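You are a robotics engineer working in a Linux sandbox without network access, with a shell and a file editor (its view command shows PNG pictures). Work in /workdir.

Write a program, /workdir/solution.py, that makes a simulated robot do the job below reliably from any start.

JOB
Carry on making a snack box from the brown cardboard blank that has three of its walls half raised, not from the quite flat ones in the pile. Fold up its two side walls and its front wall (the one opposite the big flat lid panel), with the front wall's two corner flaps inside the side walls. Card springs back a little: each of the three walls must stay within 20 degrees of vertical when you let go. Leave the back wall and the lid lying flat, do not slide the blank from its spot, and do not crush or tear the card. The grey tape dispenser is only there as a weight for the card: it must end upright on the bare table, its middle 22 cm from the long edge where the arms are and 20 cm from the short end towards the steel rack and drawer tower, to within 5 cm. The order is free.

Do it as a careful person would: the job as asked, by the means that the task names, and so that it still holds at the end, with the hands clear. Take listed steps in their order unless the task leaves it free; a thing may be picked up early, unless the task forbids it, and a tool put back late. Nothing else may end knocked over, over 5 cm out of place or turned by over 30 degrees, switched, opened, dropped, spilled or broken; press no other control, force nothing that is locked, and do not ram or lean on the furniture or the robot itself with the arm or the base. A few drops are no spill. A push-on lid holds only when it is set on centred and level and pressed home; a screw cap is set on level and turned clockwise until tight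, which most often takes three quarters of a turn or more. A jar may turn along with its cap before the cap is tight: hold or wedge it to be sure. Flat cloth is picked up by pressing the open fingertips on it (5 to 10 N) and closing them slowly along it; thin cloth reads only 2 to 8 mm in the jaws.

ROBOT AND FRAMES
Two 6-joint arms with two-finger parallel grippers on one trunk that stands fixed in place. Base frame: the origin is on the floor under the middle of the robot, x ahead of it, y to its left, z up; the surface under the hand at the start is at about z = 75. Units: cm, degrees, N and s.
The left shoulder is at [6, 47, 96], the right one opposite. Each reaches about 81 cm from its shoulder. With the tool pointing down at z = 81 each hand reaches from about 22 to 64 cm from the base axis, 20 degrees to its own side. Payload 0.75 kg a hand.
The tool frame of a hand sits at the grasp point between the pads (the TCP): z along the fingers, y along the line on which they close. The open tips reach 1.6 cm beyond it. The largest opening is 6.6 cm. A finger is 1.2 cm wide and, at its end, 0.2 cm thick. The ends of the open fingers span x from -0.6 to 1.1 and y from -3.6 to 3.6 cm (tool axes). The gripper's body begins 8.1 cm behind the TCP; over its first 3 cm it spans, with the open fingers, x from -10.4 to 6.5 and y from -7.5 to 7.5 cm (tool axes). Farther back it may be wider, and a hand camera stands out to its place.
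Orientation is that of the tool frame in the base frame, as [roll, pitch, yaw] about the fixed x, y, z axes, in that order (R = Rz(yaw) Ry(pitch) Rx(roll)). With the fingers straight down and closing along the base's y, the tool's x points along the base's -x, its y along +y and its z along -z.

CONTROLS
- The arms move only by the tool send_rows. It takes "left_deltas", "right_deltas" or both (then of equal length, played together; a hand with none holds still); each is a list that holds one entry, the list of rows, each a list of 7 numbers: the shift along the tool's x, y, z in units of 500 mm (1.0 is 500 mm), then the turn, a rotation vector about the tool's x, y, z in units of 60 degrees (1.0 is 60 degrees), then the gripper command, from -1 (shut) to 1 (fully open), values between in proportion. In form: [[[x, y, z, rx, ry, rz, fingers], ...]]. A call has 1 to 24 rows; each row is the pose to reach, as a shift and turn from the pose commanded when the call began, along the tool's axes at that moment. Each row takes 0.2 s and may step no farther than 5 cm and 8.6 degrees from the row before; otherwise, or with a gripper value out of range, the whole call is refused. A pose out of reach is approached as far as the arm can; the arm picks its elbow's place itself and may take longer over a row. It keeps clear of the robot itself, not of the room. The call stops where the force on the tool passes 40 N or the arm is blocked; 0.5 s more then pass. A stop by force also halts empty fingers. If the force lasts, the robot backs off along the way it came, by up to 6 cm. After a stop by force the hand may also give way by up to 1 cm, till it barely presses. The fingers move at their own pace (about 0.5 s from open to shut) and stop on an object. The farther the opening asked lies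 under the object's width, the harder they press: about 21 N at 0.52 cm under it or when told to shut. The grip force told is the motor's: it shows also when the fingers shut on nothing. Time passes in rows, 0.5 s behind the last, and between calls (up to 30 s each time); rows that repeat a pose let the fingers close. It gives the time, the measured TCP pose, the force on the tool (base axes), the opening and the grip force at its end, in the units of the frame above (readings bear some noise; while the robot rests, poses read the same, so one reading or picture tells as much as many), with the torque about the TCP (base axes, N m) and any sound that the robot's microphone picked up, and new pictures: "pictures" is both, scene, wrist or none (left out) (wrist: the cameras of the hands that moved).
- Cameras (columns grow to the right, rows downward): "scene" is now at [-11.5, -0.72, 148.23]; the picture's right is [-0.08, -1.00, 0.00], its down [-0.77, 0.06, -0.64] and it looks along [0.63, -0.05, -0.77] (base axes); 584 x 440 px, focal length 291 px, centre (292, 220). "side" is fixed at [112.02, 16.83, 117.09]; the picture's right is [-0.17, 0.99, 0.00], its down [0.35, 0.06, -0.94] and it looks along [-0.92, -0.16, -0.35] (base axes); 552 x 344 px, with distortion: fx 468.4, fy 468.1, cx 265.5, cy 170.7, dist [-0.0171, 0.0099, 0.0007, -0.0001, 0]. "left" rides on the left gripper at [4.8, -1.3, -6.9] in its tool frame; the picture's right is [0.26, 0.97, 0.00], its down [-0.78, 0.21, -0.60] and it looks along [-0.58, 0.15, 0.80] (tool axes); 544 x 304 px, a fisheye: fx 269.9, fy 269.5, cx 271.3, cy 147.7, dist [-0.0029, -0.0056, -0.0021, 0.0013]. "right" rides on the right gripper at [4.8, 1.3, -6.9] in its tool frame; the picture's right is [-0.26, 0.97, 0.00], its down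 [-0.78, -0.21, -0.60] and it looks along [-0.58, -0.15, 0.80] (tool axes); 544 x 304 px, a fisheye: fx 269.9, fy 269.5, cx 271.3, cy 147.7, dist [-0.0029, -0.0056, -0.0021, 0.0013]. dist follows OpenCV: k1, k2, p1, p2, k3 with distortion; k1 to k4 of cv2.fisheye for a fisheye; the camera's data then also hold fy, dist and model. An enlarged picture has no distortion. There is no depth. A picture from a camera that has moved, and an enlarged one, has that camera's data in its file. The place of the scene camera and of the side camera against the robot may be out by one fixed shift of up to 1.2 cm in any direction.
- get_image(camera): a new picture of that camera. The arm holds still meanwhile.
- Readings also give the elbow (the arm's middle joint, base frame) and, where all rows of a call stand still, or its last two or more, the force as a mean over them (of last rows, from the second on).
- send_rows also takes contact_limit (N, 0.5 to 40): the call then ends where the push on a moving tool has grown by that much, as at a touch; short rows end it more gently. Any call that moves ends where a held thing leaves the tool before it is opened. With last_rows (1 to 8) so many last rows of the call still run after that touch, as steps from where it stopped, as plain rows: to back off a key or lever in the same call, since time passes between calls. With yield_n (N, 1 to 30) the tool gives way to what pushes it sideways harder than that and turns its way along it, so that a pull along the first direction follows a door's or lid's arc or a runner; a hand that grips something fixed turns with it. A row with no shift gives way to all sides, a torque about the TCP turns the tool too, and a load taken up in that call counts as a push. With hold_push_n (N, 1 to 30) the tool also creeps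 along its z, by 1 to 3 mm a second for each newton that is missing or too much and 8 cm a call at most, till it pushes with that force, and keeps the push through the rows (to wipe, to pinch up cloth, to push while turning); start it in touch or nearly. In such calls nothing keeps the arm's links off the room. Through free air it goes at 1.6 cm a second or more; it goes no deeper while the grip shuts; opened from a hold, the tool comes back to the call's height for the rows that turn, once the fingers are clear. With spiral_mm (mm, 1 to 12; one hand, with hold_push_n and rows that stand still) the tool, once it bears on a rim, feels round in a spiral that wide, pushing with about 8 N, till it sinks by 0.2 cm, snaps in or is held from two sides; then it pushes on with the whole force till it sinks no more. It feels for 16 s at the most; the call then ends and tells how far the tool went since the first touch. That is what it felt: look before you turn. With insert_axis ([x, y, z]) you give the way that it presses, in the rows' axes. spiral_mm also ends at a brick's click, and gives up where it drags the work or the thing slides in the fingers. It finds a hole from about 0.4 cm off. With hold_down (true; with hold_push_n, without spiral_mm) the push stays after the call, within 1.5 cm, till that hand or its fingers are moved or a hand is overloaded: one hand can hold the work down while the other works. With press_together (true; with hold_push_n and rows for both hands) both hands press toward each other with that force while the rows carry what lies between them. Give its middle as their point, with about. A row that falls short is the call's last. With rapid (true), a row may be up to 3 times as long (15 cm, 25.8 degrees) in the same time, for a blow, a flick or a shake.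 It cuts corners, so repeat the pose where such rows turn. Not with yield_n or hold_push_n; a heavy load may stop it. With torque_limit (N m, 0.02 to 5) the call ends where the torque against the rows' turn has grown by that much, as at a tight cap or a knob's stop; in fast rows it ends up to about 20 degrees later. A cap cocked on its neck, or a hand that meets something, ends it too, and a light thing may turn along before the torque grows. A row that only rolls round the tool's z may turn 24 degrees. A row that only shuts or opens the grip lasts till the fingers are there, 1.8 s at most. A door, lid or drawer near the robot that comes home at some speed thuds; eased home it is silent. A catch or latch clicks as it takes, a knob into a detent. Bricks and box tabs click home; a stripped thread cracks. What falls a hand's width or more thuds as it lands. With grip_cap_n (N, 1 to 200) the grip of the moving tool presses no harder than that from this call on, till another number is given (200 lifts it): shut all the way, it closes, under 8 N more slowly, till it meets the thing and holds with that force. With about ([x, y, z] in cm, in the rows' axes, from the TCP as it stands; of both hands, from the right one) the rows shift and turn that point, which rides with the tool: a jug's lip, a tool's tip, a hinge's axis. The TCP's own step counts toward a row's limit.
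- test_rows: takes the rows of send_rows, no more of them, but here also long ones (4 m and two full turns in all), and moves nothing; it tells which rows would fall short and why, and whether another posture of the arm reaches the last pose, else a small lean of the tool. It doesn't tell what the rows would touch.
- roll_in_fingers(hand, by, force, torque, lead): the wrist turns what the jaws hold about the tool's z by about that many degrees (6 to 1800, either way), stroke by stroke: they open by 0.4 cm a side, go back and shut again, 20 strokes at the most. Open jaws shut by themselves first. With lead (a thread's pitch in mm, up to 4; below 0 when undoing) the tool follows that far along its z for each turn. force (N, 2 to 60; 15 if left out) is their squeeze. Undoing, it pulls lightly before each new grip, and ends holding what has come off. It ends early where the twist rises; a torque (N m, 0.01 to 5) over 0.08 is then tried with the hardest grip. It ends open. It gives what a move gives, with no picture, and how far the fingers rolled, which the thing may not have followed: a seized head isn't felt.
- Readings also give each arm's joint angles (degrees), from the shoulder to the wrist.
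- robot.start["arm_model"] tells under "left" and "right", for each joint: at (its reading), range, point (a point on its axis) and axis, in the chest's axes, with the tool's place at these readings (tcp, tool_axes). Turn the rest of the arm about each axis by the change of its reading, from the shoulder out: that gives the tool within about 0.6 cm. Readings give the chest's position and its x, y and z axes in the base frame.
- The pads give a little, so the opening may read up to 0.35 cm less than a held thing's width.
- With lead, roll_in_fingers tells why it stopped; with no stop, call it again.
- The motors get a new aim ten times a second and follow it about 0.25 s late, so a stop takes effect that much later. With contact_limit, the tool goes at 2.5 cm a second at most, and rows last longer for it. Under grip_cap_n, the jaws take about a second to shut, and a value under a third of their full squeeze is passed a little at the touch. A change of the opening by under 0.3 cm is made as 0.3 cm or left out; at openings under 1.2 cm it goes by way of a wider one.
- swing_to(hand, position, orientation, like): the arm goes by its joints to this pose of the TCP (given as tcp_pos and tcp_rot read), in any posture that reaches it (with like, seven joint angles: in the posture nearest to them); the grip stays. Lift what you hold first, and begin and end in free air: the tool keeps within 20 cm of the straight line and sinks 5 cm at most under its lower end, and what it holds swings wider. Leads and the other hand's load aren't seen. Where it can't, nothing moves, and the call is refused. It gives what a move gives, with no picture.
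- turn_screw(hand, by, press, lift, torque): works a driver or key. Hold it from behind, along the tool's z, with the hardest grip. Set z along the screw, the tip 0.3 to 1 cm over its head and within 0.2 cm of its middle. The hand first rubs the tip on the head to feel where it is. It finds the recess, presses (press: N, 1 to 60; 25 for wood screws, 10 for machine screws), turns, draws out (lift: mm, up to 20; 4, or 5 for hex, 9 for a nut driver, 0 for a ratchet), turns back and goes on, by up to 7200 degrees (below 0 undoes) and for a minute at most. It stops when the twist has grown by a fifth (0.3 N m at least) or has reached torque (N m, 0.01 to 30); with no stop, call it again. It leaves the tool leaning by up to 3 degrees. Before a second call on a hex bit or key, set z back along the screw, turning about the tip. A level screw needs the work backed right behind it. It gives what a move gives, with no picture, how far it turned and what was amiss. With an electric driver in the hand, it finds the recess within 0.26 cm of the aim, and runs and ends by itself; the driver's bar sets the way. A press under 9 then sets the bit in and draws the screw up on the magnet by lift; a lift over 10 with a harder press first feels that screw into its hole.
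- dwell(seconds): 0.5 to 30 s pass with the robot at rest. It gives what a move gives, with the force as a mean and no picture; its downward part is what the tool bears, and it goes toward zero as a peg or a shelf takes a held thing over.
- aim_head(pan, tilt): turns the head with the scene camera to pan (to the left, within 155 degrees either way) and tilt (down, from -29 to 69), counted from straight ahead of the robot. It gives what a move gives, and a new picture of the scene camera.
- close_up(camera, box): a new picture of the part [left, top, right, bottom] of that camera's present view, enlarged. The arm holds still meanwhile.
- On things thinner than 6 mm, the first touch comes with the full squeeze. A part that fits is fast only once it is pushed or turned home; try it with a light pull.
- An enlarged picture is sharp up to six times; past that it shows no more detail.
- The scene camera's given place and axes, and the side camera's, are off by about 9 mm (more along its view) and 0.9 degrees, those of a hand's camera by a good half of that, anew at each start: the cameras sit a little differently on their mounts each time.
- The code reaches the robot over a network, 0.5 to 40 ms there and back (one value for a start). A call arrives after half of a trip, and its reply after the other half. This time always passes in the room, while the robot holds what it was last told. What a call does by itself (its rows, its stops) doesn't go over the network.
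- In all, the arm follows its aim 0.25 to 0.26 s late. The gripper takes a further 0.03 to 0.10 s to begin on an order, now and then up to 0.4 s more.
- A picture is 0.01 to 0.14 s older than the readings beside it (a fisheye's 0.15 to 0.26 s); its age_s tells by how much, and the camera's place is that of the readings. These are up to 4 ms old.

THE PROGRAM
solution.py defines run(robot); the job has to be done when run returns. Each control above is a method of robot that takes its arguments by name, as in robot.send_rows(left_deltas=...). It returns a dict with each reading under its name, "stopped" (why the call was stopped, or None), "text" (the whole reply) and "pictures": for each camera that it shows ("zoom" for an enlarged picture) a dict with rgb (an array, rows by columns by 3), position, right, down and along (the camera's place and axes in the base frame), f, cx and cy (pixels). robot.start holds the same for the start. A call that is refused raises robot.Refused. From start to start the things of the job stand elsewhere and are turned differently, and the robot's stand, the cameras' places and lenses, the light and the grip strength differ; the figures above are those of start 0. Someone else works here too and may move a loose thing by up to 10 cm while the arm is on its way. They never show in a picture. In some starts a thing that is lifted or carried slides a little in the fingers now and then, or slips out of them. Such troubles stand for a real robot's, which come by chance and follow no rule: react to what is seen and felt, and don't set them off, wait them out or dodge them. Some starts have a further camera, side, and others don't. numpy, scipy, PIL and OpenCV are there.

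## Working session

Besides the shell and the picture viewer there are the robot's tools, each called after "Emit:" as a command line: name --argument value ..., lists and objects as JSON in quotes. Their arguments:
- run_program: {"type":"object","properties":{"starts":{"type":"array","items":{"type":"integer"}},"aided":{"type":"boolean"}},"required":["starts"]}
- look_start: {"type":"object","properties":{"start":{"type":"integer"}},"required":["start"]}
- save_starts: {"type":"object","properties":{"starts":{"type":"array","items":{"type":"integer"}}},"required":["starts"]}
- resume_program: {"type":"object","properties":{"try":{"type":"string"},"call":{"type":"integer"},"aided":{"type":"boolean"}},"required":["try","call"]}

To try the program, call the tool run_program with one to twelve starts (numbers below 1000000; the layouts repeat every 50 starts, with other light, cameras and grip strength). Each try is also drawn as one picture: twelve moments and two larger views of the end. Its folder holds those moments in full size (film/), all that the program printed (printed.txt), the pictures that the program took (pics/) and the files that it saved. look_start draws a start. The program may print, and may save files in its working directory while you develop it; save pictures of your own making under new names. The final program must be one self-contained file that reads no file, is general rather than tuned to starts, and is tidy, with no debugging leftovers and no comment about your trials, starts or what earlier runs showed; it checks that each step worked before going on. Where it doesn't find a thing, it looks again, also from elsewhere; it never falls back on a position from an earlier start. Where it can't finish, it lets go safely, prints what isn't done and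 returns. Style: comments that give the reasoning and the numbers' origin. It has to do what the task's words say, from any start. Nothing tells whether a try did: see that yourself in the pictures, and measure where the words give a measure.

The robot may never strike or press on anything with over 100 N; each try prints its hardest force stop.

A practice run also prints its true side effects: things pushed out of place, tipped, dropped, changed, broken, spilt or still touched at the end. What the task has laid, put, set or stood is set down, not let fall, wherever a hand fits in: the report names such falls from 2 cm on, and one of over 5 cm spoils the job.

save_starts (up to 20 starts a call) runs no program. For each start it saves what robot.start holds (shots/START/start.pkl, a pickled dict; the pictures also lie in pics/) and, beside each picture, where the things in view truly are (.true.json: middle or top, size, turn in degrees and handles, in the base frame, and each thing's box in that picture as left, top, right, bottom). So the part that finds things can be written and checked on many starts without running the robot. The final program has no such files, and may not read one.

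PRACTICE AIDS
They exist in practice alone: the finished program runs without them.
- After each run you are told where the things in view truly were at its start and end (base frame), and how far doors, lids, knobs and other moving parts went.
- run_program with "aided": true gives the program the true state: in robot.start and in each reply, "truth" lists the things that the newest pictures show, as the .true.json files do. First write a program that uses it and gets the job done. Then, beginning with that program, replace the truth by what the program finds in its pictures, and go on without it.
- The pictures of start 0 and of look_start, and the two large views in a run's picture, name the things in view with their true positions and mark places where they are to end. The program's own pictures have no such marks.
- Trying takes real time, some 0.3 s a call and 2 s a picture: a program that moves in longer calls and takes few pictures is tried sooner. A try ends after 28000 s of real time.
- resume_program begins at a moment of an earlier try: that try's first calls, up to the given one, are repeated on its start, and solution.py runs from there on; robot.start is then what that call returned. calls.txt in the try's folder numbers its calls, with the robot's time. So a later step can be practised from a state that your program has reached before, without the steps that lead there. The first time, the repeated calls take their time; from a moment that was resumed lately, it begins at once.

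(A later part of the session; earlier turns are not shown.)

```bash
cd /workdir; ls; wc -l src/* dev/*; cat src/a_head.py src/b_see.py
```

```text
dev
pics
runs
shots
solution.py
src
start0
view
     44 src/a_head.py
    210 src/b_see.py
    104 src/b_things.py
    228 src/c_arm.py
    134 src/d_scene.py
     29 dev/aid.py
     24 dev/bundle.py
     37 dev/cam.py
  13482 dev/cams0.pkl
      8 dev/data.py
     23 dev/e1.py
     25 dev/e2.py
     21 dev/e3.py
     17 dev/e4.py
    103 dev/e5.py
     23 dev/e6.py
     32 dev/e7.py
     48 dev/e8.py
     49 dev/explib.py
     22 dev/kin.py
     11 dev/mkarm.py
     10 dev/mont.py
     10 dev/sheet.py
      6 dev/showlog.py
     54 dev/v.py
  14754 total
"""Fold up three walls of a half-folded snack box, then put the tape dispenser on its spot.

All lengths are in cm and all angles in degrees.
"""
import cv2
import numpy as np
from scipy.spatial.transform import Rotation


# ---------------------------------------------------------------- small tools

class Trouble(Exception):
    """A step did not work and cannot be mended; the text says which."""


def turn(vector):
    """The rotation matrix of a rotation vector."""
    return Rotation.from_rotvec(vector, degrees=True).as_matrix()


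def turn_of(matrix):
    """The rotation vector of a rotation matrix."""
    return Rotation.from_matrix(matrix).as_rotvec(degrees=True)


def about_z(angle):
    return turn([0.0, 0.0, angle])


def wrap(angle, period=360.0):
    return (angle + period / 2) % period - period / 2


def length(vector):
    return float(np.linalg.norm(vector))


def leaning(heading, lean):
    """The tool's axes when the fingers point down and `lean` degrees towards `heading`.

    The jaws close level and across the heading; the hand camera is on the trailing side.
    """
    return about_z(heading) @ turn([0.0, 180.0 - lean, 0.0])



# ---------------------------------------------------------------- pictures

class View:
    """A picture, its camera and the edges that it shows."""

    def __init__(self, picture, faint=2.0):
        self.rgb = picture["rgb"]
        self.size = np.array(self.rgb.shape[1::-1])
        self.position = np.array(picture["position"], float)
        self.axes = turn(turn_of(np.array([picture[name] for name in ("right", "down", "along")])))
        self.focal = np.array([picture["f"], picture.get("fy", picture["f"])])
        self.centre = np.array([picture["cx"], picture["cy"]]) - 0.5     # pixels count from their middles
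        self.fisheye = picture["dist"][:4] if picture.get("model") == "fisheye" else None
        self.edges = edges_of(self.rgb, faint)
        self.clear = np.pad(np.ones(self.size[::-1] - 6, np.float32), 3)

    def pixels(self, points):
        seen = (np.asarray(points) - self.position) @ self.axes.T
        across, ahead = seen[..., :2], seen[..., 2:]
        if self.fisheye is None:
            return self.centre + self.focal * across / np.maximum(ahead, 1e-3)
        radius = np.linalg.norm(across, axis=-1, keepdims=True) + 1e-9
        angle = np.arctan2(radius, ahead)
        bent = angle * np.polyval([*self.fisheye[::-1], 1.0], angle ** 2)
        return self.centre + self.focal * across * bent / radius

    def shows(self, points):
        return sample(self.clear, self.pixels(points)) > 0.5

    def blank_out(self, outline):
        """Take no more notice of what lies in this polygon of pixels or just beside it."""
        outline = [np.round(outline).astype(np.int32)]
        cv2.fillPoly(self.clear, outline, 0.0)
        cv2.polylines(self.clear, outline, True, 0.0, 7)
        self.edges *= self.clear[..., None]

    def correct(self, shift, vector, pivot):
        """Move the camera so that things appear where `carried` had to bring them to fit."""
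        self.position = (self.position - pivot - shift) @ turn(vector) + pivot
        self.axes = self.axes @ turn(vector)

    def lines(self, pieces):
        """The middles, normals and lengths of short pieces of edge, in pixels."""
        ends = self.pixels(pieces)
        along = ends[..., 1, :] - ends[..., 0, :]
        size = np.linalg.norm(along, axis=-1) + 1e-9
        return ends.mean(axis=-2), along[..., ::-1] * [1, -1] / size[..., None], size

    def blurred(self, blur):
        """The edges spread sideways, scaled so that a clear line still counts 1 along its middle."""
        return cv2.GaussianBlur(self.edges, (0, 0), blur) * np.float32(np.sqrt(2 * np.pi) * blur)


def sample(image, pixels):
    """The image's values between its pixels; zero outside."""
    grid = pixels.reshape(-1, pixels.shape[-2], 2).astype(np.float32)
    values = cv2.remap(image, grid, None, cv2.INTER_LINEAR)
    return values.reshape(pixels.shape[:-1] + image.shape[2:])


def edges_of(rgb, faint):
    """Thin edges as their strength (0 to 1), and that times cosine and sine of twice their angle.

    Twice the angle is the same on both sides of a crease, so lines and steps are found alike,
    whichever side is the brighter. Colour counts: glare leaves little else of card on the table.
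    """
    smooth = cv2.GaussianBlur(rgb.astype(np.float32), (0, 0), 0.8)
    dx, dy = (cv2.Sobel(smooth, cv2.CV_32F, *order) / 8 for order in ((1, 0), (0, 1)))
    cos2, sin2 = (dx * dx - dy * dy).mean(axis=2), 2 * (dx * dy).mean(axis=2)
    power, angle = np.hypot(cos2, sin2), np.arctan2(sin2, cos2)
    grid, across = np.dstack(np.indices(power.shape)[::-1]), np.dstack([np.cos(angle / 2), np.sin(angle / 2)])
    crest = (power >= sample(power, grid + across)) & (power > sample(power, grid - across))
    # An edge counts half at `faint` grey levels a pixel, or at three times the grain if that is more.
    strength = crest * power / (power + max(faint ** 2, 9 * np.median(power)))
    return np.dstack([strength, strength * np.cos(angle), strength * np.sin(angle)]).astype(np.float32)


def agreement(edges, pixels, normals):
    """How much edge lies at these pixels with its normal within about 25 degrees of `normals`."""
    found, x, y = sample(edges, pixels), normals[..., 0], normals[..., 1]
    aligned = found[..., 1] * (x * x - y * y) + found[..., 2] * 2 * x * y
    return np.clip((aligned - 0.6 * found[..., 0]) / 0.4, 0, 1)


# ---------------------------------------------------------------- shapes and their fitting

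class Shape:
    """Edges in short pieces that a camera may find, and triangles that may hide them."""

    def __init__(self, pieces=(), faces=()):
        self.pieces, self.faces = np.reshape(pieces, (-1, 2, 3)), np.reshape(faces, (-1, 3, 3))

    def __add__(self, other):
        return Shape(np.r_[self.pieces, other.pieces], np.r_[self.faces, other.faces])

    def moved(self, position, rotation=np.eye(3)):
        return Shape(self.pieces @ rotation.T + position, self.faces @ rotation.T + position)

    def seen_by(self, view, others=None):
        """The pieces that are in the picture and behind no face, of this shape or of `others`."""
        corners = (self if others is None else self + others).faces - view.position
        rays = self.pieces.mean(axis=1) - view.position
        sides = np.einsum("rk,fck->rfc", rays, np.cross(corners, np.roll(corners, 1, axis=1)))
        through = np.all(sides > 0, axis=2) | np.all(sides < 0, axis=2)
        normals = np.cross(corners[:, 1] - corners[:, 0], corners[:, 2] - corners[:, 0])
        part = np.sum(normals * corners[:, 0], axis=1) / (rays @ normals.T + 1e-12)
        # A face less than 0.15 cm in front of a piece is the one that the piece lies on.
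        hidden = through & (part > 0) & (part < 1 - 0.15 / np.linalg.norm(rays, axis=1)[:, None])
        return ~hidden.any(axis=1) & view.shows(self.pieces).all(axis=1)


def line(*points, step=0.6):
    """An open line of edges through the points."""
    pieces = []
    for start, end in zip(points, points[1:]):
        marks = np.linspace(start, end, int(length(np.subtract(end, start)) / step) + 2)
        pieces += list(zip(marks, marks[1:]))
    return Shape(pieces)


def sheet(*corners):
    """A flat face with an edge all round; all of it must be in sight from the first corner."""
    fan = [(corners[0], a, b) for a, b in zip(corners[1:], corners[2:])]
    return line(*corners, corners[0]) + Shape(faces=fan)


def prism(profile, along, eye, rounded=False):
    """A flat face, anticlockwise about the vector `along`, drawn out by that vector.

    Its edges are its outline for a camera at `eye`, and the rims of its ends unless they are rounded.
    """
    profile = np.array(profile, float)
    ahead = np.roll(profile, -1, axis=0)
    facing = np.sum(np.cross(ahead - profile, along) * (eye - profile), axis=1) > 0
    ends = (0.0, (eye - profile[0]) @ along < 0), (1.0, (eye - profile[0] - along) @ along > 0)
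    shape = Shape(faces=np.r_[sheet(*profile).faces, sheet(*profile).faces + along])
    for index, (here, after) in enumerate(zip(profile, ahead)):
        shape += Shape(faces=[(here, after, after + along), (here, after + along, here + along)])
        if facing[index] != facing[index - 1]:
            shape += line(here, here + along)
        for part, end_facing in ends:
            if facing[index] != end_facing or (end_facing and not rounded):
                shape += line(here + part * along, after + part * along)
    return shape


def arc(x, y, radius, first, last, count):
    angles = np.radians(np.linspace(first, last, count))
    return list(zip(x + radius * np.cos(angles), y + radius * np.sin(angles)))


def support(view, pieces, edges=None):
    """The part of the pieces' length along which the picture shows an edge."""
    middles, normals, sizes = view.lines(pieces)
    weights = np.minimum(sizes, 6.0)
    found = agreement(view.blurred(1.2) if edges is None else edges, middles, normals)
    return np.sum(weights * found, axis=-1) / (weights.sum(axis=-1) + 1e-9)


def refine(view, model, values, spread, reaches):
    """Pull `model(values)` onto the edges that lie within a shrinking reach (in pixels) of it.

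    `values` holds one candidate a row; `spread` tells how far from zero each may be expected.
    """
    nudges = np.r_[[0 * spread], np.diag(0.02 * spread)]
    for reach in reaches:
        middles, normals, sizes = view.lines(model(values[:, None] + nudges))
        slopes = np.sum((middles[:, 1:] - middles[:, :1]) * normals[:, :1], axis=-1) / 0.02
        middles, normals, sizes = middles[:, 0], normals[:, 0], sizes[:, 0]
        offsets = np.arange(-2.5 * reach, 2.5 * reach + 0.1, 0.25 * max(reach, 2))
        probes = middles[:, None] + offsets[:, None, None] * normals[:, None]
        pull = agreement(view.edges, probes, normals[:, None]) * np.exp(-0.5 * (offsets[:, None] / reach) ** 2)
        pull *= offsets[1] - offsets[0]
        total = pull.sum(axis=1)
        misses = np.einsum("o,nom->nm", offsets, pull) / (total + 1e-9)
        # Neighbouring pieces err alike, so only 30 pixels of edge count as one measurement.
        weights = total / (total + 0.2) * np.minimum(sizes, 6.0) / 30 / (0.5 * reach) ** 2
        normal = np.einsum("nim,nm,njm->nij", slopes, weights, slopes) + np.eye(len(spread))
        wanted = np.einsum("nim,nm->ni", slopes, weights * misses) - values / spread
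        values = values + spread * np.linalg.solve(normal, wanted[..., None])[..., 0]
    return values


def search(view, model, spread, tries=4000):
    """The values that lay `model(values)` best on the picture's edges, and their support.

    Random values of that spread are ranked on blurred edges; the best twenty are refined.
    """
    spread = np.array(spread, float)
    values = spread * np.random.default_rng(0).normal(size=(tries, len(spread)))
    blurred = view.blurred(3.5)
    ranks = np.concatenate([support(view, model(values[first:first + 500])[:, ::2], blurred)
                            for first in range(0, tries, 500)])
    values = refine(view, model, values[np.argsort(-ranks)[:20]], spread, (6, 4, 3, 2, 1.5, 1.2, 1.2))
    supports = support(view, model(values))
    best = np.argmax(supports - 0.003 * np.sum((values / spread) ** 2, axis=1))
    return values[best], float(supports[best])


def turns(vectors):
    """The rotation matrices of an array of rotation vectors."""
    return turn(vectors.reshape(-1, 3)).reshape(vectors.shape + (3,))


def carried(pieces, shifts, vectors, pivot):
    """The pieces turned about `pivot` and then shifted, once for each of the shifts and turns."""
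    points = (pieces.reshape(-1, 3) - pivot) @ np.swapaxes(turns(vectors), -1, -2) + pivot + shifts[..., None, :]
    return points.reshape(shifts.shape[:-1] + pieces.shape)
```

```bash
cd /workdir; cat src/b_things.py src/d_scene.py
```

```text
# ---------------------------------------------------------------- the things
# A thing's pose is [x, y, heading]. All sizes were measured in pictures taken from many sides.

TABLE = 75.0
UP = np.array([0.0, 0.0, 1.0])


def direction(heading):
    return about_z(heading)[:, 0]


def place(pose, points=(0.0, 0.0, 0.0)):
    """Points of a thing's own frame, when it stands on the table at that pose."""
    return np.asarray(points, float) @ about_z(pose[2]).T + [pose[0], pose[1], TABLE]


def local(pose, points):
    return (np.asarray(points, float) - place(pose)) @ about_z(pose[2])


def placed(pose, shape):
    return shape.moved(place(pose), about_z(pose[2]))


def block(x_from, x_to, y_from, y_to, heights=(0.0,)):
    return np.array([(x, y, z) for z in heights
                     for x, y in ((x_from, y_from), (x_to, y_from), (x_to, y_to), (x_from, y_to))])


# The dispenser, about the middle of its foot; x runs from the cutter's tower to the roll.
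DISPENSER_HALF = 7.5, 2.9
AXLE, ROLL_RADIUS, ROLL_WIDTH, HUB_RADIUS = (2.6, 3.85), 3.28, 1.9, 1.6
CHEEK = [(0, 0), (7.3, 0), (7.3, 2.15), (6.65, 3.3), (4.05, 4.65), (3.1, 4.85), (2.2, 4.5), (-0.4, 3.35),
         (-4.0, 2.9), (-5.35, 3.8), (-6.0, 5.4), (-7.45, 5.3), (-7.45, 0)]


def dispenser_shape(eye):
    def across(profile, left, right, rounded=True):
        return prism([(x, left, z) for x, z in profile], np.array([0.0, right - left, 0.0]), eye, rounded)

    tower, floor = [(-7.4, 0), (-6, 0), (-6, 5.35), (-7.4, 5.25)], [(-6, 0), (7.2, 0), (7.2, 1.9), (-6, 1.9)]
    body = across(CHEEK, 2.8, 1.8) + across(CHEEK, -1.8, -2.8) + across(tower, 1.8, -1.8) + across(floor, 1.8, -1.8)
    roll = across(arc(*AXLE, ROLL_RADIUS, 0, 350, 36), 0.97, -0.97, rounded=False)
    hub = across(arc(*AXLE, HUB_RADIUS, 0, 340, 18), 2.3, -2.3)
    tape = sheet((2.03, 0.97, 7.08), (2.03, -0.97, 7.08), (-6.7, -0.97, 5.6), (-6.7, 0.97, 5.6))
    return body + roll + hub + tape


# The kitchen scale, about the middle of its foot; its display and button are at the -x end.
SCALE_HALF, SCALE_HEIGHT = (11.0, 8.5), 1.8


def scale_shape(eye):
    x, y, radius = SCALE_HALF[0] - 2.15, SCALE_HALF[1] - 2.2, 2.2
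    corners = (x, y, 0), (-x, y, 90), (-x, -y, 180), (x, -y, 270)
    outline = [(*point, 0.25) for *middle, first in corners for point in arc(*middle, radius, first, first + 90, 5)]
    button = line(*[(*point, 1.95) for point in arc(-8.6, -5.5, 0.92, 0, 360, 17)])
    display = sheet(*block(-9.7, -7.35, -2.95, 3.1, [SCALE_HEIGHT]))
    return prism(outline, 1.35 * UP, eye) + button + display       # the rims are bevelled


# The blank, about the middle of its base; x runs from the front wall to the lid.
# Of each wall: the way in which it leans out, and how far from the middle its hinge lies.
WALLS = {"front": (180.0, 6.0), "right": (-90.0, 8.0), "left": (90.0, 8.0)}
WALL_HEIGHT, HALF_RAISED = 6.87, 55.0


def wall_shape(name, angle):
    """A wall, raised by `angle` from the table, with its corner flaps or its locking tongues."""
    if name == "front":
        shape = sheet(*block(0, WALL_HEIGHT, -7.8, 7.8))
        for y in (-7.8, 7.8):
            shape += sheet((0.1, y, 0), (0.1, y, 5.85), (6.75, y, 5.85), (6.75, y, 0))
    else:
        shape = sheet(*block(0, WALL_HEIGHT, -5.9, 5.9))
        for y in (-3.5, 3.5):
            tongue = [(5.65, y - 1.12), *arc(3.95, y, 1.12, 270, 90, 7), (5.65, y + 1.12), (5.65, y - 1.12)]
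            shape += line(*[(*point, 0) for point in tongue])
    outward, hinge = WALLS[name]
    return shape.moved(hinge * direction(outward) + 0.05 * UP, about_z(outward) @ turn([0, -angle, 0]))


def scallops(start, end, count, bulge):
    parts = np.linspace(0, 1, 5 * count + 1)
    humps = 1 - (2 * (parts * count % 1) - 1) ** 2
    return line(*(np.linspace(start, end, len(parts)) + np.outer(humps, bulge)), step=1.0)


def flat_shape():
    """The creases and the outline of what lies flat: the back wall with its flaps, and the lid."""
    shape = scallops((29.1, 8.33, 0), (29.1, -8.33, 0), 5, (0.5, 0, 0))
    for x, half in ((6.0, 7.8), (13.0, 12.3), (25.3, 12.3)):
        shape += line((x, -half, 0), (x, half, 0))
    for side in (1, -1):
        flap = [(13, 7.8), (6.15, 7.8), (6.15, 13.7), (9.3, 13.7), (9.3, 12.6), (12.8, 12.6)]
        shape += line(*[(x, side * y, 0) for x, y in flap]) + line((13, side * 8.33, 0), (29.1, side * 8.33, 0))
        shape += scallops((13.1, side * 12.3, 0), (25.2, side * 12.3, 0), 4, (0, side * 0.5, 0))
    return shape.moved(0.05 * UP)


def blank_shape(angles):
    return sum((wall_shape(name, angle) for name, angle in angles.items()), flat_shape())


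# ---------------------------------------------------------------- finding the things

# A thing that is where it is fitted has half of its edges in the picture or more, and a wrong fit
# a third or less.
FOUND = 0.4
HEAD_AIMS = (3.0, 52.0), (-10.0, 47.0), (16.0, 57.0)        # pan and tilt; the first shows all the work
# The box round each thing, for enlarging it.
ROOM = {"blank": block(-11, 31, -14, 14, (0, 5)), "dispenser": block(-8, 8, -4, 4, (0, 7)),
        "scale": block(-12, 12, -10, 10, (0, 2)), "table": block(-2, 40, -40, 2)}


class Scene:
    """Where the things are, as last seen by the scene camera with both arms out of its way."""

    def __init__(self, robot):
        self.robot = robot
        self.poses = {}
        self.angles = dict.fromkeys(WALLS, HALF_RAISED)
        self.aim, self.overview = None, None
        self.levelling = np.zeros(3), np.zeros(3), np.zeros(3)

    def shape(self, name, pose, eye):
        if name == "blank":
            return placed(pose, blank_shape(self.angles))
        if name == "table":     # about the corner between the arms' long edge and the short end on their left
            return placed(pose, line((50, 0, 0), (0, 0, 0), (0, -60, 0)))
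        return placed(pose, (scale_shape if name == "scale" else dispenser_shape)(local(pose, eye)))

    def shapes(self, eye, without=None):
        return sum((self.shape(name, pose, eye) for name, pose in self.poses.items() if name != without), Shape())

    def pieces(self, view, name, pose):
        shape = self.shape(name, pose, view.position)
        return shape.pieces[shape.seen_by(view, self.shapes(view.position, without=name))]

    def enlarged(self, name, pose, margin=0.0, aim=HEAD_AIMS[0]):
        """An enlarged picture of the place of a thing and `margin` cm round it."""
        if aim != self.aim:
            self.aim, self.overview = aim, View(self.robot.aim_head(pan=aim[0], tilt=aim[1])["pictures"]["scene"])
        points = place(pose, ROOM[name])[:, None] + block(-margin, margin, -margin, margin)
        pixels = np.clip(self.overview.pixels(points.reshape(-1, 3)), 10, self.overview.size - 10)
        box = np.r_[pixels.min(axis=0) - 10, pixels.max(axis=0) + 10].astype(int).tolist()
        reply = self.robot.close_up(camera="scene", box=box)
        self.robot.keep(f"zoom{self.robot.count()}_{name}", reply)  # DEV
        # The table's rim is a bold edge, with fainter ones just under it.
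        view = View(reply["pictures"]["zoom"], faint=20.0 if name == "table" else 2.0)
        view.correct(*self.levelling)
        return view

    def fit(self, view, name, pose, spread, tries=4000):
        """The pose of a thing near `pose`, and its support."""
        pieces = self.pieces(view, name, pose)
        if len(pieces) < 30:
            return pose, 0.0
        change, found = search(view, lambda v: carried(pieces, v * [1, 1, 0], v * UP, place(pose)), spread, tries)
        return pose + change, found

    def find(self, name, guess=None, distance=2.0):
        """Find a thing about `distance` from where it is guessed or was last seen. If it is not there,
        look ever farther round and at all headings, with the head turned other ways."""
        guess = np.array(self.poses[name] if guess is None else guess, float)
        for look, aim in enumerate(HEAD_AIMS[:1] + HEAD_AIMS):
            spread = distance + 4.0 * look
            view = self.enlarged(name, guess, 2 * spread, aim)
            headings = ([0], [0, -25, 25], range(0, 360, 30), range(0, 360, 30))[look]
            fits = [self.fit(view, name, guess + heading * UP, [spread, spread, 8.0], int(2000 + 150 * spread ** 2))
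                    for heading in headings]
            pose, found = max(fits, key=lambda fit: fit[1])
            view = self.enlarged(name, pose, aim=aim)
            pose, found = self.fit(view, name, pose, [0.4, 0.4, 1.5], 500)
            self.robot.found(name, pose, found, look)  # DEV
            if found > FOUND:
                self.poses[name] = np.r_[pose[:2], wrap(pose[2])]
                return view
        raise Trouble(f"the {name} was not found")

    def level(self, view):
        """The camera's given place is off by 1 to 2 cm and a degree, which would stretch all distances
        by some 2 percent. The blank's known size tells the true height and tilt."""
        pose = self.poses["blank"]
        pieces = self.pieces(view, "blank", pose)
        change, _ = search(view, lambda v: carried(pieces, v[..., :3], v[..., 3:], place(pose)),
                           [1.0, 1.0, 1.2, 0.6, 0.6, 0.6])
        self.levelling = change[:3], change[3:], place(pose)

    def measure_walls(self):
        """Find the blank again, and the angle of each wall that explains most of the picture's edges."""
        view = self.find("blank", distance=0.7)
        pose = self.poses["blank"]
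        for name in WALLS:
            rest = placed(pose, blank_shape({other: self.angles[other] for other in WALLS if other != name}))
            if "dispenser" in self.poses:
                rest += self.shape("dispenser", self.poses["dispenser"], view.position)
            rest = Shape(rest.pieces[rest.seen_by(view)], rest.faces)
            angles, scores = np.arange(45.0, 100.0), []
            for angle in angles:
                wall = placed(pose, wall_shape(name, angle))
                shown = Shape(rest.pieces).seen_by(view, wall), wall.seen_by(view, rest)
                scores.append(explained(view, np.r_[rest.pieces[shown[0]], wall.pieces[shown[1]]]))
            self.angles[name] = float(angles[np.argmax(np.convolve(scores - np.min(scores), [1, 2, 1], "same"))])

    def sight(self, arm, name):
        """Learn from the hand camera where the hand truly is among the things.

        Returns False, and learns nothing, if the named thing is no longer where it was seen.
        """
        view, pivot = arm.view(), arm.pose()[0]
        spread = 1.3 * np.sqrt(np.diag(arm.expected_miss()[1]))
        miss = np.zeros(6)
        for tries in (int(1000 + 3000 * spread[:3].mean()), 500):      # the second time it is known what hides what
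            shapes = self.shapes(view.position, without="table")
            pieces = shapes.pieces[shapes.seen_by(view)]
            change, found = search(view, lambda v: carried(pieces, v[..., :3], v[..., 3:], pivot), spread, tries)
            view.correct(change[:3], change[3:], pivot)
            miss, pivot, spread = miss - change, pivot - change[:3], np.array([0.3] * 3 + [1.0] * 3)
        pieces = self.pieces(view, name, self.poses[name])
        there = float(support(view, pieces[None])[0]) if len(pieces) else 0.0
        self.robot.sighted(arm, name, miss, found, there, view, shapes)  # DEV
        if min(found, there) < FOUND - 0.05:
            return False
        arm.correct(miss)
        return True


def explained(view, pieces):
    """The picture's edges that lie on the pieces, less a share for each pixel that these cover.

    Drawing them makes sure that a wall seen edge-on does not count one line twice.
    """
    drawn = np.zeros(view.size[::-1], np.uint8)
    cv2.polylines(drawn, np.round(16 * view.pixels(pieces)).astype(np.int32), False, 1, 2, shift=4)
    return float(np.sum(view.edges[drawn > 0, 0] - 0.1))
```

```bash
cd /workdir; cat src/c_arm.py
```

```text
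# ---------------------------------------------------------------- the arms

JOINTS = [0, 1, 3, 4, 5, 6]     # of the seven readings, the third is no joint
SHOULDER, ELBOW = 1, 2
# A joint rests short of its command by a bias (gravity) and by a dead band (friction) against
# the way it last moved. Both are measured in free air; the bias is learnt anew after each move.
JOINT_BIAS = np.array([0.0, -0.45, 0.15, -0.45, -0.7, 0.6])
JOINT_BAND = np.array([0.18, 1.08, 0.58, 0.36, 0.35, 0.32])
# The dispenser's weight turns each joint by this much per cm that a degree of it lifts the TCP.
JOINT_SAG = np.array([0.0, 1.3, 0.7, 0.5, 1.2, 0.0])
# The readings are off the true joints by about this much, anew at each start.
JOINT_ERROR = np.array([1.0, 0.6, 0.9, 2.8, 1.8, 2.3])
OPEN, SHUT = 1.0, -1.0
# The outline of an open finger in the tool's axes: its back, the two corners of its tip, its pad.
FINGER = np.array([(1.48, 4.88, -1.6), (0.8, 3.37, 1.8), (-0.2, 3.33, 1.7), (-1.89, 3.78, -3.2)])


class Arm:
    """One arm, moved by poses of its tool in the frame of the scene camera's measurements.

    The readings come from the motors and are off the true hand by a centimetre and some degrees.
    `errors` holds what the hand camera has found: an angle for each joint, and the shift
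    between the robot's frame and the scene camera's.
    """

    def __init__(self, robot, side):
        self.robot, self.side = robot, side
        model, chest = robot.start["arm_model"][side], np.array(robot.start["chest position"])
        self.zero = np.array(model["at"])[JOINTS]
        self.limits = np.array(model["range"])[JOINTS]
        self.points = np.array(model["point"])[JOINTS] + chest
        self.axes = np.array([a / np.linalg.norm(a) for a in np.array(model["axis"])[JOINTS]])
        self.tool = np.array(model["tcp"]) + chest, turn(turn_of(np.array(model["tool_axes"]).T))
        self.shoulder, elbow, wrist = self.points[[1, 2, 4]]
        self.span = length(elbow - self.shoulder) + length(wrist - elbow)
        self.hand_length = length(self.tool[0] - wrist)
        self.errors, self.doubt = np.zeros(9), np.diag(np.r_[JOINT_ERROR, 1.2, 1.2, 0.4] ** 2)
        self.mount, self.mount_support = np.zeros(6), 0.0
        self.bias, self.way = JOINT_BIAS.copy(), np.zeros(6)
        self.load = 0.0             # the part of the dispenser's weight that the hand bears
        self.grip = OPEN
        self.read(robot.start)
        self.commanded = self.as_read(self.joints + self.bias)[:2]

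    def read(self, reply):
        side = self.side
        self.reading = (np.array(reply[side + "_tcp_pos"]),
                        Rotation.from_euler("xyz", reply[side + "_tcp_rot"], degrees=True).as_matrix())
        self.gap = reply[side + "_finger_gap"]
        # The pose is told more finely than the joint angles are.
        self.joints = self.inverse(*self.reading, np.array(reply[side + "_joint angles"])[JOINTS], self.as_read)

    def as_read(self, joints):
        """The tool's position, axes and Jacobian at these joint angles, as the robot reckons them."""
        rotation, offset, axes, points = np.eye(3), np.zeros(3), [], []
        for axis, point, angle in zip(self.axes, self.points, joints - self.zero):
            axes.append(rotation @ axis)
            points.append(rotation @ point + offset)
            step = turn(axis * angle)
            offset = offset + rotation @ (point - step @ point)
            rotation = rotation @ step
        position = rotation @ self.tool[0] + offset
        jacobian = np.vstack([np.radians(np.cross(axes, position - np.array(points)).T),
                              np.transpose(axes)])
        return position, rotation @ self.tool[1], jacobian

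    def forward(self, joints):
        """The same, as they truly are."""
        position, rotation, jacobian = self.as_read(joints + self.errors[:6])
        return position + self.errors[6:], rotation, jacobian

    def pose(self):
        return self.forward(self.joints)[:2]

    def wrist(self, joints):
        position, rotation, _ = self.forward(joints)
        return position - self.hand_length * rotation[:, 2]

    def inverse(self, position, rotation, joints, forward=None):
        """The joint angles near `joints` for a pose; a little damping keeps a stretched arm tame."""
        for _ in range(30):
            here, axes, jacobian = (forward or self.forward)(joints)
            miss = np.r_[position - here, turn_of(rotation @ axes.T)]
            step = np.linalg.solve(jacobian.T @ jacobian + 1e-5 * np.eye(6), jacobian.T @ miss)
            joints = joints + step * min(1.0, 15.0 / (np.abs(step).max() + 1e-9))
            joints = np.clip(joints, *self.limits.T)
            if np.abs(step).max() < 1e-3:
                break
        return joints

    def slack(self, position, rotation):
        """How far the wrist stays inside the reach of the stretched arm at this pose."""
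        return self.span - length(position - self.hand_length * rotation[:, 2] - self.errors[6:] - self.shoulder)

    def expected_miss(self):
        """How the tool's pose depends on `errors`, and the covariance of what a picture will tell of it."""
        slopes = np.c_[self.forward(self.joints)[2], np.eye(6, 3)]
        return slopes, slopes @ self.doubt @ slopes.T + np.diag([0.1] * 3 + [0.3] * 3) ** 2

    def correct(self, miss):
        """Take in by how much the hand was seen to be shifted and turned (a Kalman filter's step)."""
        slopes, covariance = self.expected_miss()
        gain = self.doubt @ slopes.T @ np.linalg.inv(covariance)
        self.errors = self.errors + gain @ miss
        # The errors change a little with posture and load, so the newest picture is to count most.
        self.doubt = self.doubt - gain @ slopes @ self.doubt + np.diag([0.1] * 3 + [0.3] * 3 + [0.1] * 3) ** 2

    def view(self):
        """A picture of the hand camera without the open fingers, placed where the hand truly is.

        The camera sits some 0.5 cm off its mount; the fingers' own outline in it tells by how much.
        """
        reply = self.robot.get_image(camera=self.side)
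        self.robot.keep(f"hand{self.robot.count()}", reply, errors=self.errors.copy())  # DEV
        picture, (position, rotation) = reply["pictures"][self.side], self.reading
        view, bold = View(picture), View(picture, faint=12.0)
        outline = (line(*FINGER, step=0.3) + line(*FINGER * [1, -1, 1], step=0.3)).moved(position, rotation)
        mount, found = search(bold, lambda v: carried(outline.pieces, v[..., :3] @ rotation.T, v[..., 3:] @ rotation.T,
                                                      view.position), [0.45, 0.35, 0.5, 0.3, 0.3, 0.3], 2000)
        if found > self.mount_support:
            self.mount, self.mount_support = mount, found
        view.correct(rotation @ self.mount[:3], rotation @ self.mount[3:], view.position)
        for back, *tip, pad in (FINGER, FINGER * [1, -1, 1]):
            edge = line(tip[0] + 1.35 * (back - tip[0]), *tip, tip[1] + 1.7 * (pad - tip[1]))
            edge = view.pixels(edge.moved(position, rotation).pieces[:, 0])
            border, bottom = view.size[0] * (edge[0, 0] > view.centre[0]), view.size[1]
            view.blank_out(np.r_[edge, [(edge[-1, 0], bottom), (border, bottom), (border, edge[0, 1])]])
        truly, axes = self.pose()
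        view.correct(position - truly, turn_of(rotation @ axes.T), truly)
        return view

    def command_for(self, joints):
        """The pose to command so that the joints come to rest at these angles."""
        sag = self.load * JOINT_SAG * self.as_read(joints)[2][2]
        band = self.way * JOINT_BAND * (1 + 0.35 * self.load)
        return self.as_read(joints + self.bias + band + sag)[:2]

    def send(self, commands, **limits):
        """Play commanded poses as rows; returns why they were stopped, or None."""
        for first in range(0, len(commands), 24):
            here, axes = self.commanded
            part = commands[first:first + 24]
            rows = [np.r_[axes.T @ (p - here) / 50, turn_of(axes.T @ r) / 60, self.grip].tolist()
                    for p, r in part]
            reply = self.robot.send_rows(**{self.side + "_deltas": [rows]}, **limits)
            self.read(reply)
            if reply["stopped"]:
                self.commanded = self.reading       # a stop sets it so
                return reply["stopped"]
            self.commanded = part[-1]
        return None

    def follow(self, path, learn=False, load=None, ease=False, **limits):
        """Pass through these joint angles, each joint commanded ahead by what it is going to lag.

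        `learn` is for free air: what the joints miss at the end is taken into their bias.
        `load` is the part of the dispenser's weight that the hand is to bear at the end.
        With `ease`, shoulder and elbow are left in the middle of their dead bands.
        """
        loads = np.linspace(self.load, self.load if load is None else load, len(path))
        commands = [self.commanded]
        for last, aim, self.load in zip(path, path[1:], loads[1:]):
            self.way = np.where(np.abs(aim - last) > 0.1 / len(path), np.sign(aim - last), self.way)
            if ease and aim is path[-1]:
                self.way[SHOULDER] = 0
            commands += in_rows(commands[-1], self.command_for(aim))
        if ease:
            self.way[ELBOW] = 0
        # Two rows on the spot let the soft joints come to rest before they are read.
        commands += in_rows(commands[-1], self.command_for(path[-1])) * 2
        stopped = self.send(commands[1:], **limits)
        self.robot.moved(self, path, stopped)  # DEV
        if learn and not stopped:
            self.bias += 0.7 * np.clip(path[-1] - self.joints, -1.5, 1.5)
        return stopped

    def line(self, position, rotation, step):
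        """The joint angles along the straight way to a pose, about `step` cm apart."""
        here, axes = self.pose()
        shift, swing = position - here, turn_of(axes.T @ rotation)
        count = int(max(length(shift) / step, length(swing) / max(2 * step, 2.0))) + 1
        path = [self.joints]
        for part in np.arange(1, count + 1) / count:
            path.append(self.inverse(here + part * shift, axes @ turn(part * swing), path[-1]))
        return path

    def arc(self, start, wrist_joints, rotation, step):
        """The joint angles on the way on which the first three joints run evenly to new angles
        while the hand turns evenly to `rotation`; each turns by about `step` degrees at a time."""
        first = self.forward(start)[1]
        change, swing = wrist_joints - start[:3], turn_of(first.T @ rotation)
        count = int(max(np.abs(change).max(), length(swing) / 3) / step) + 1
        path = [start]
        for part in np.arange(1, count + 1) / count:
            joints = np.r_[start[:3] + part * change, path[-1][3:]]
            wanted = first @ turn(part * swing)
            path.append(self.inverse(self.wrist(joints) + self.hand_length * wanted[:, 2], wanted, joints))
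        return path

    def move(self, position, rotation, step, **how):
        return self.follow(self.line(position, rotation, step), **how)

    def go(self, position, rotation=None, step=2.5, within=None):
        """A move through free air; with `within` it is mended till the TCP is that near."""
        rotation = self.pose()[1] if rotation is None else rotation
        stops = 0
        for _ in range(5):
            stopped = self.move(position, rotation, step, learn=True)
            if stopped:
                stops += 1
                if stops > 2:
                    raise Trouble(f"the {self.side} arm was stopped: {stopped}")
            elif within is None or length(self.pose()[0] - position) < within:
                break

    def set_grip(self, grip, **limits):
        self.grip = grip
        self.send([self.commanded] * 5, **limits)


def in_rows(start, end):
    """The way between two commanded poses, cut to the 5 cm and 8.6 degrees allowed to a row."""
    swing = turn_of(start[1].T @ end[1])
    count = int(max(length(end[0] - start[0]) / 4.8, length(swing) / 8.3)) + 1
    return [(start[0] + part * (end[0] - start[0]), start[1] @ turn(part * swing))
            for part in np.arange(1, count + 1) / count]
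```

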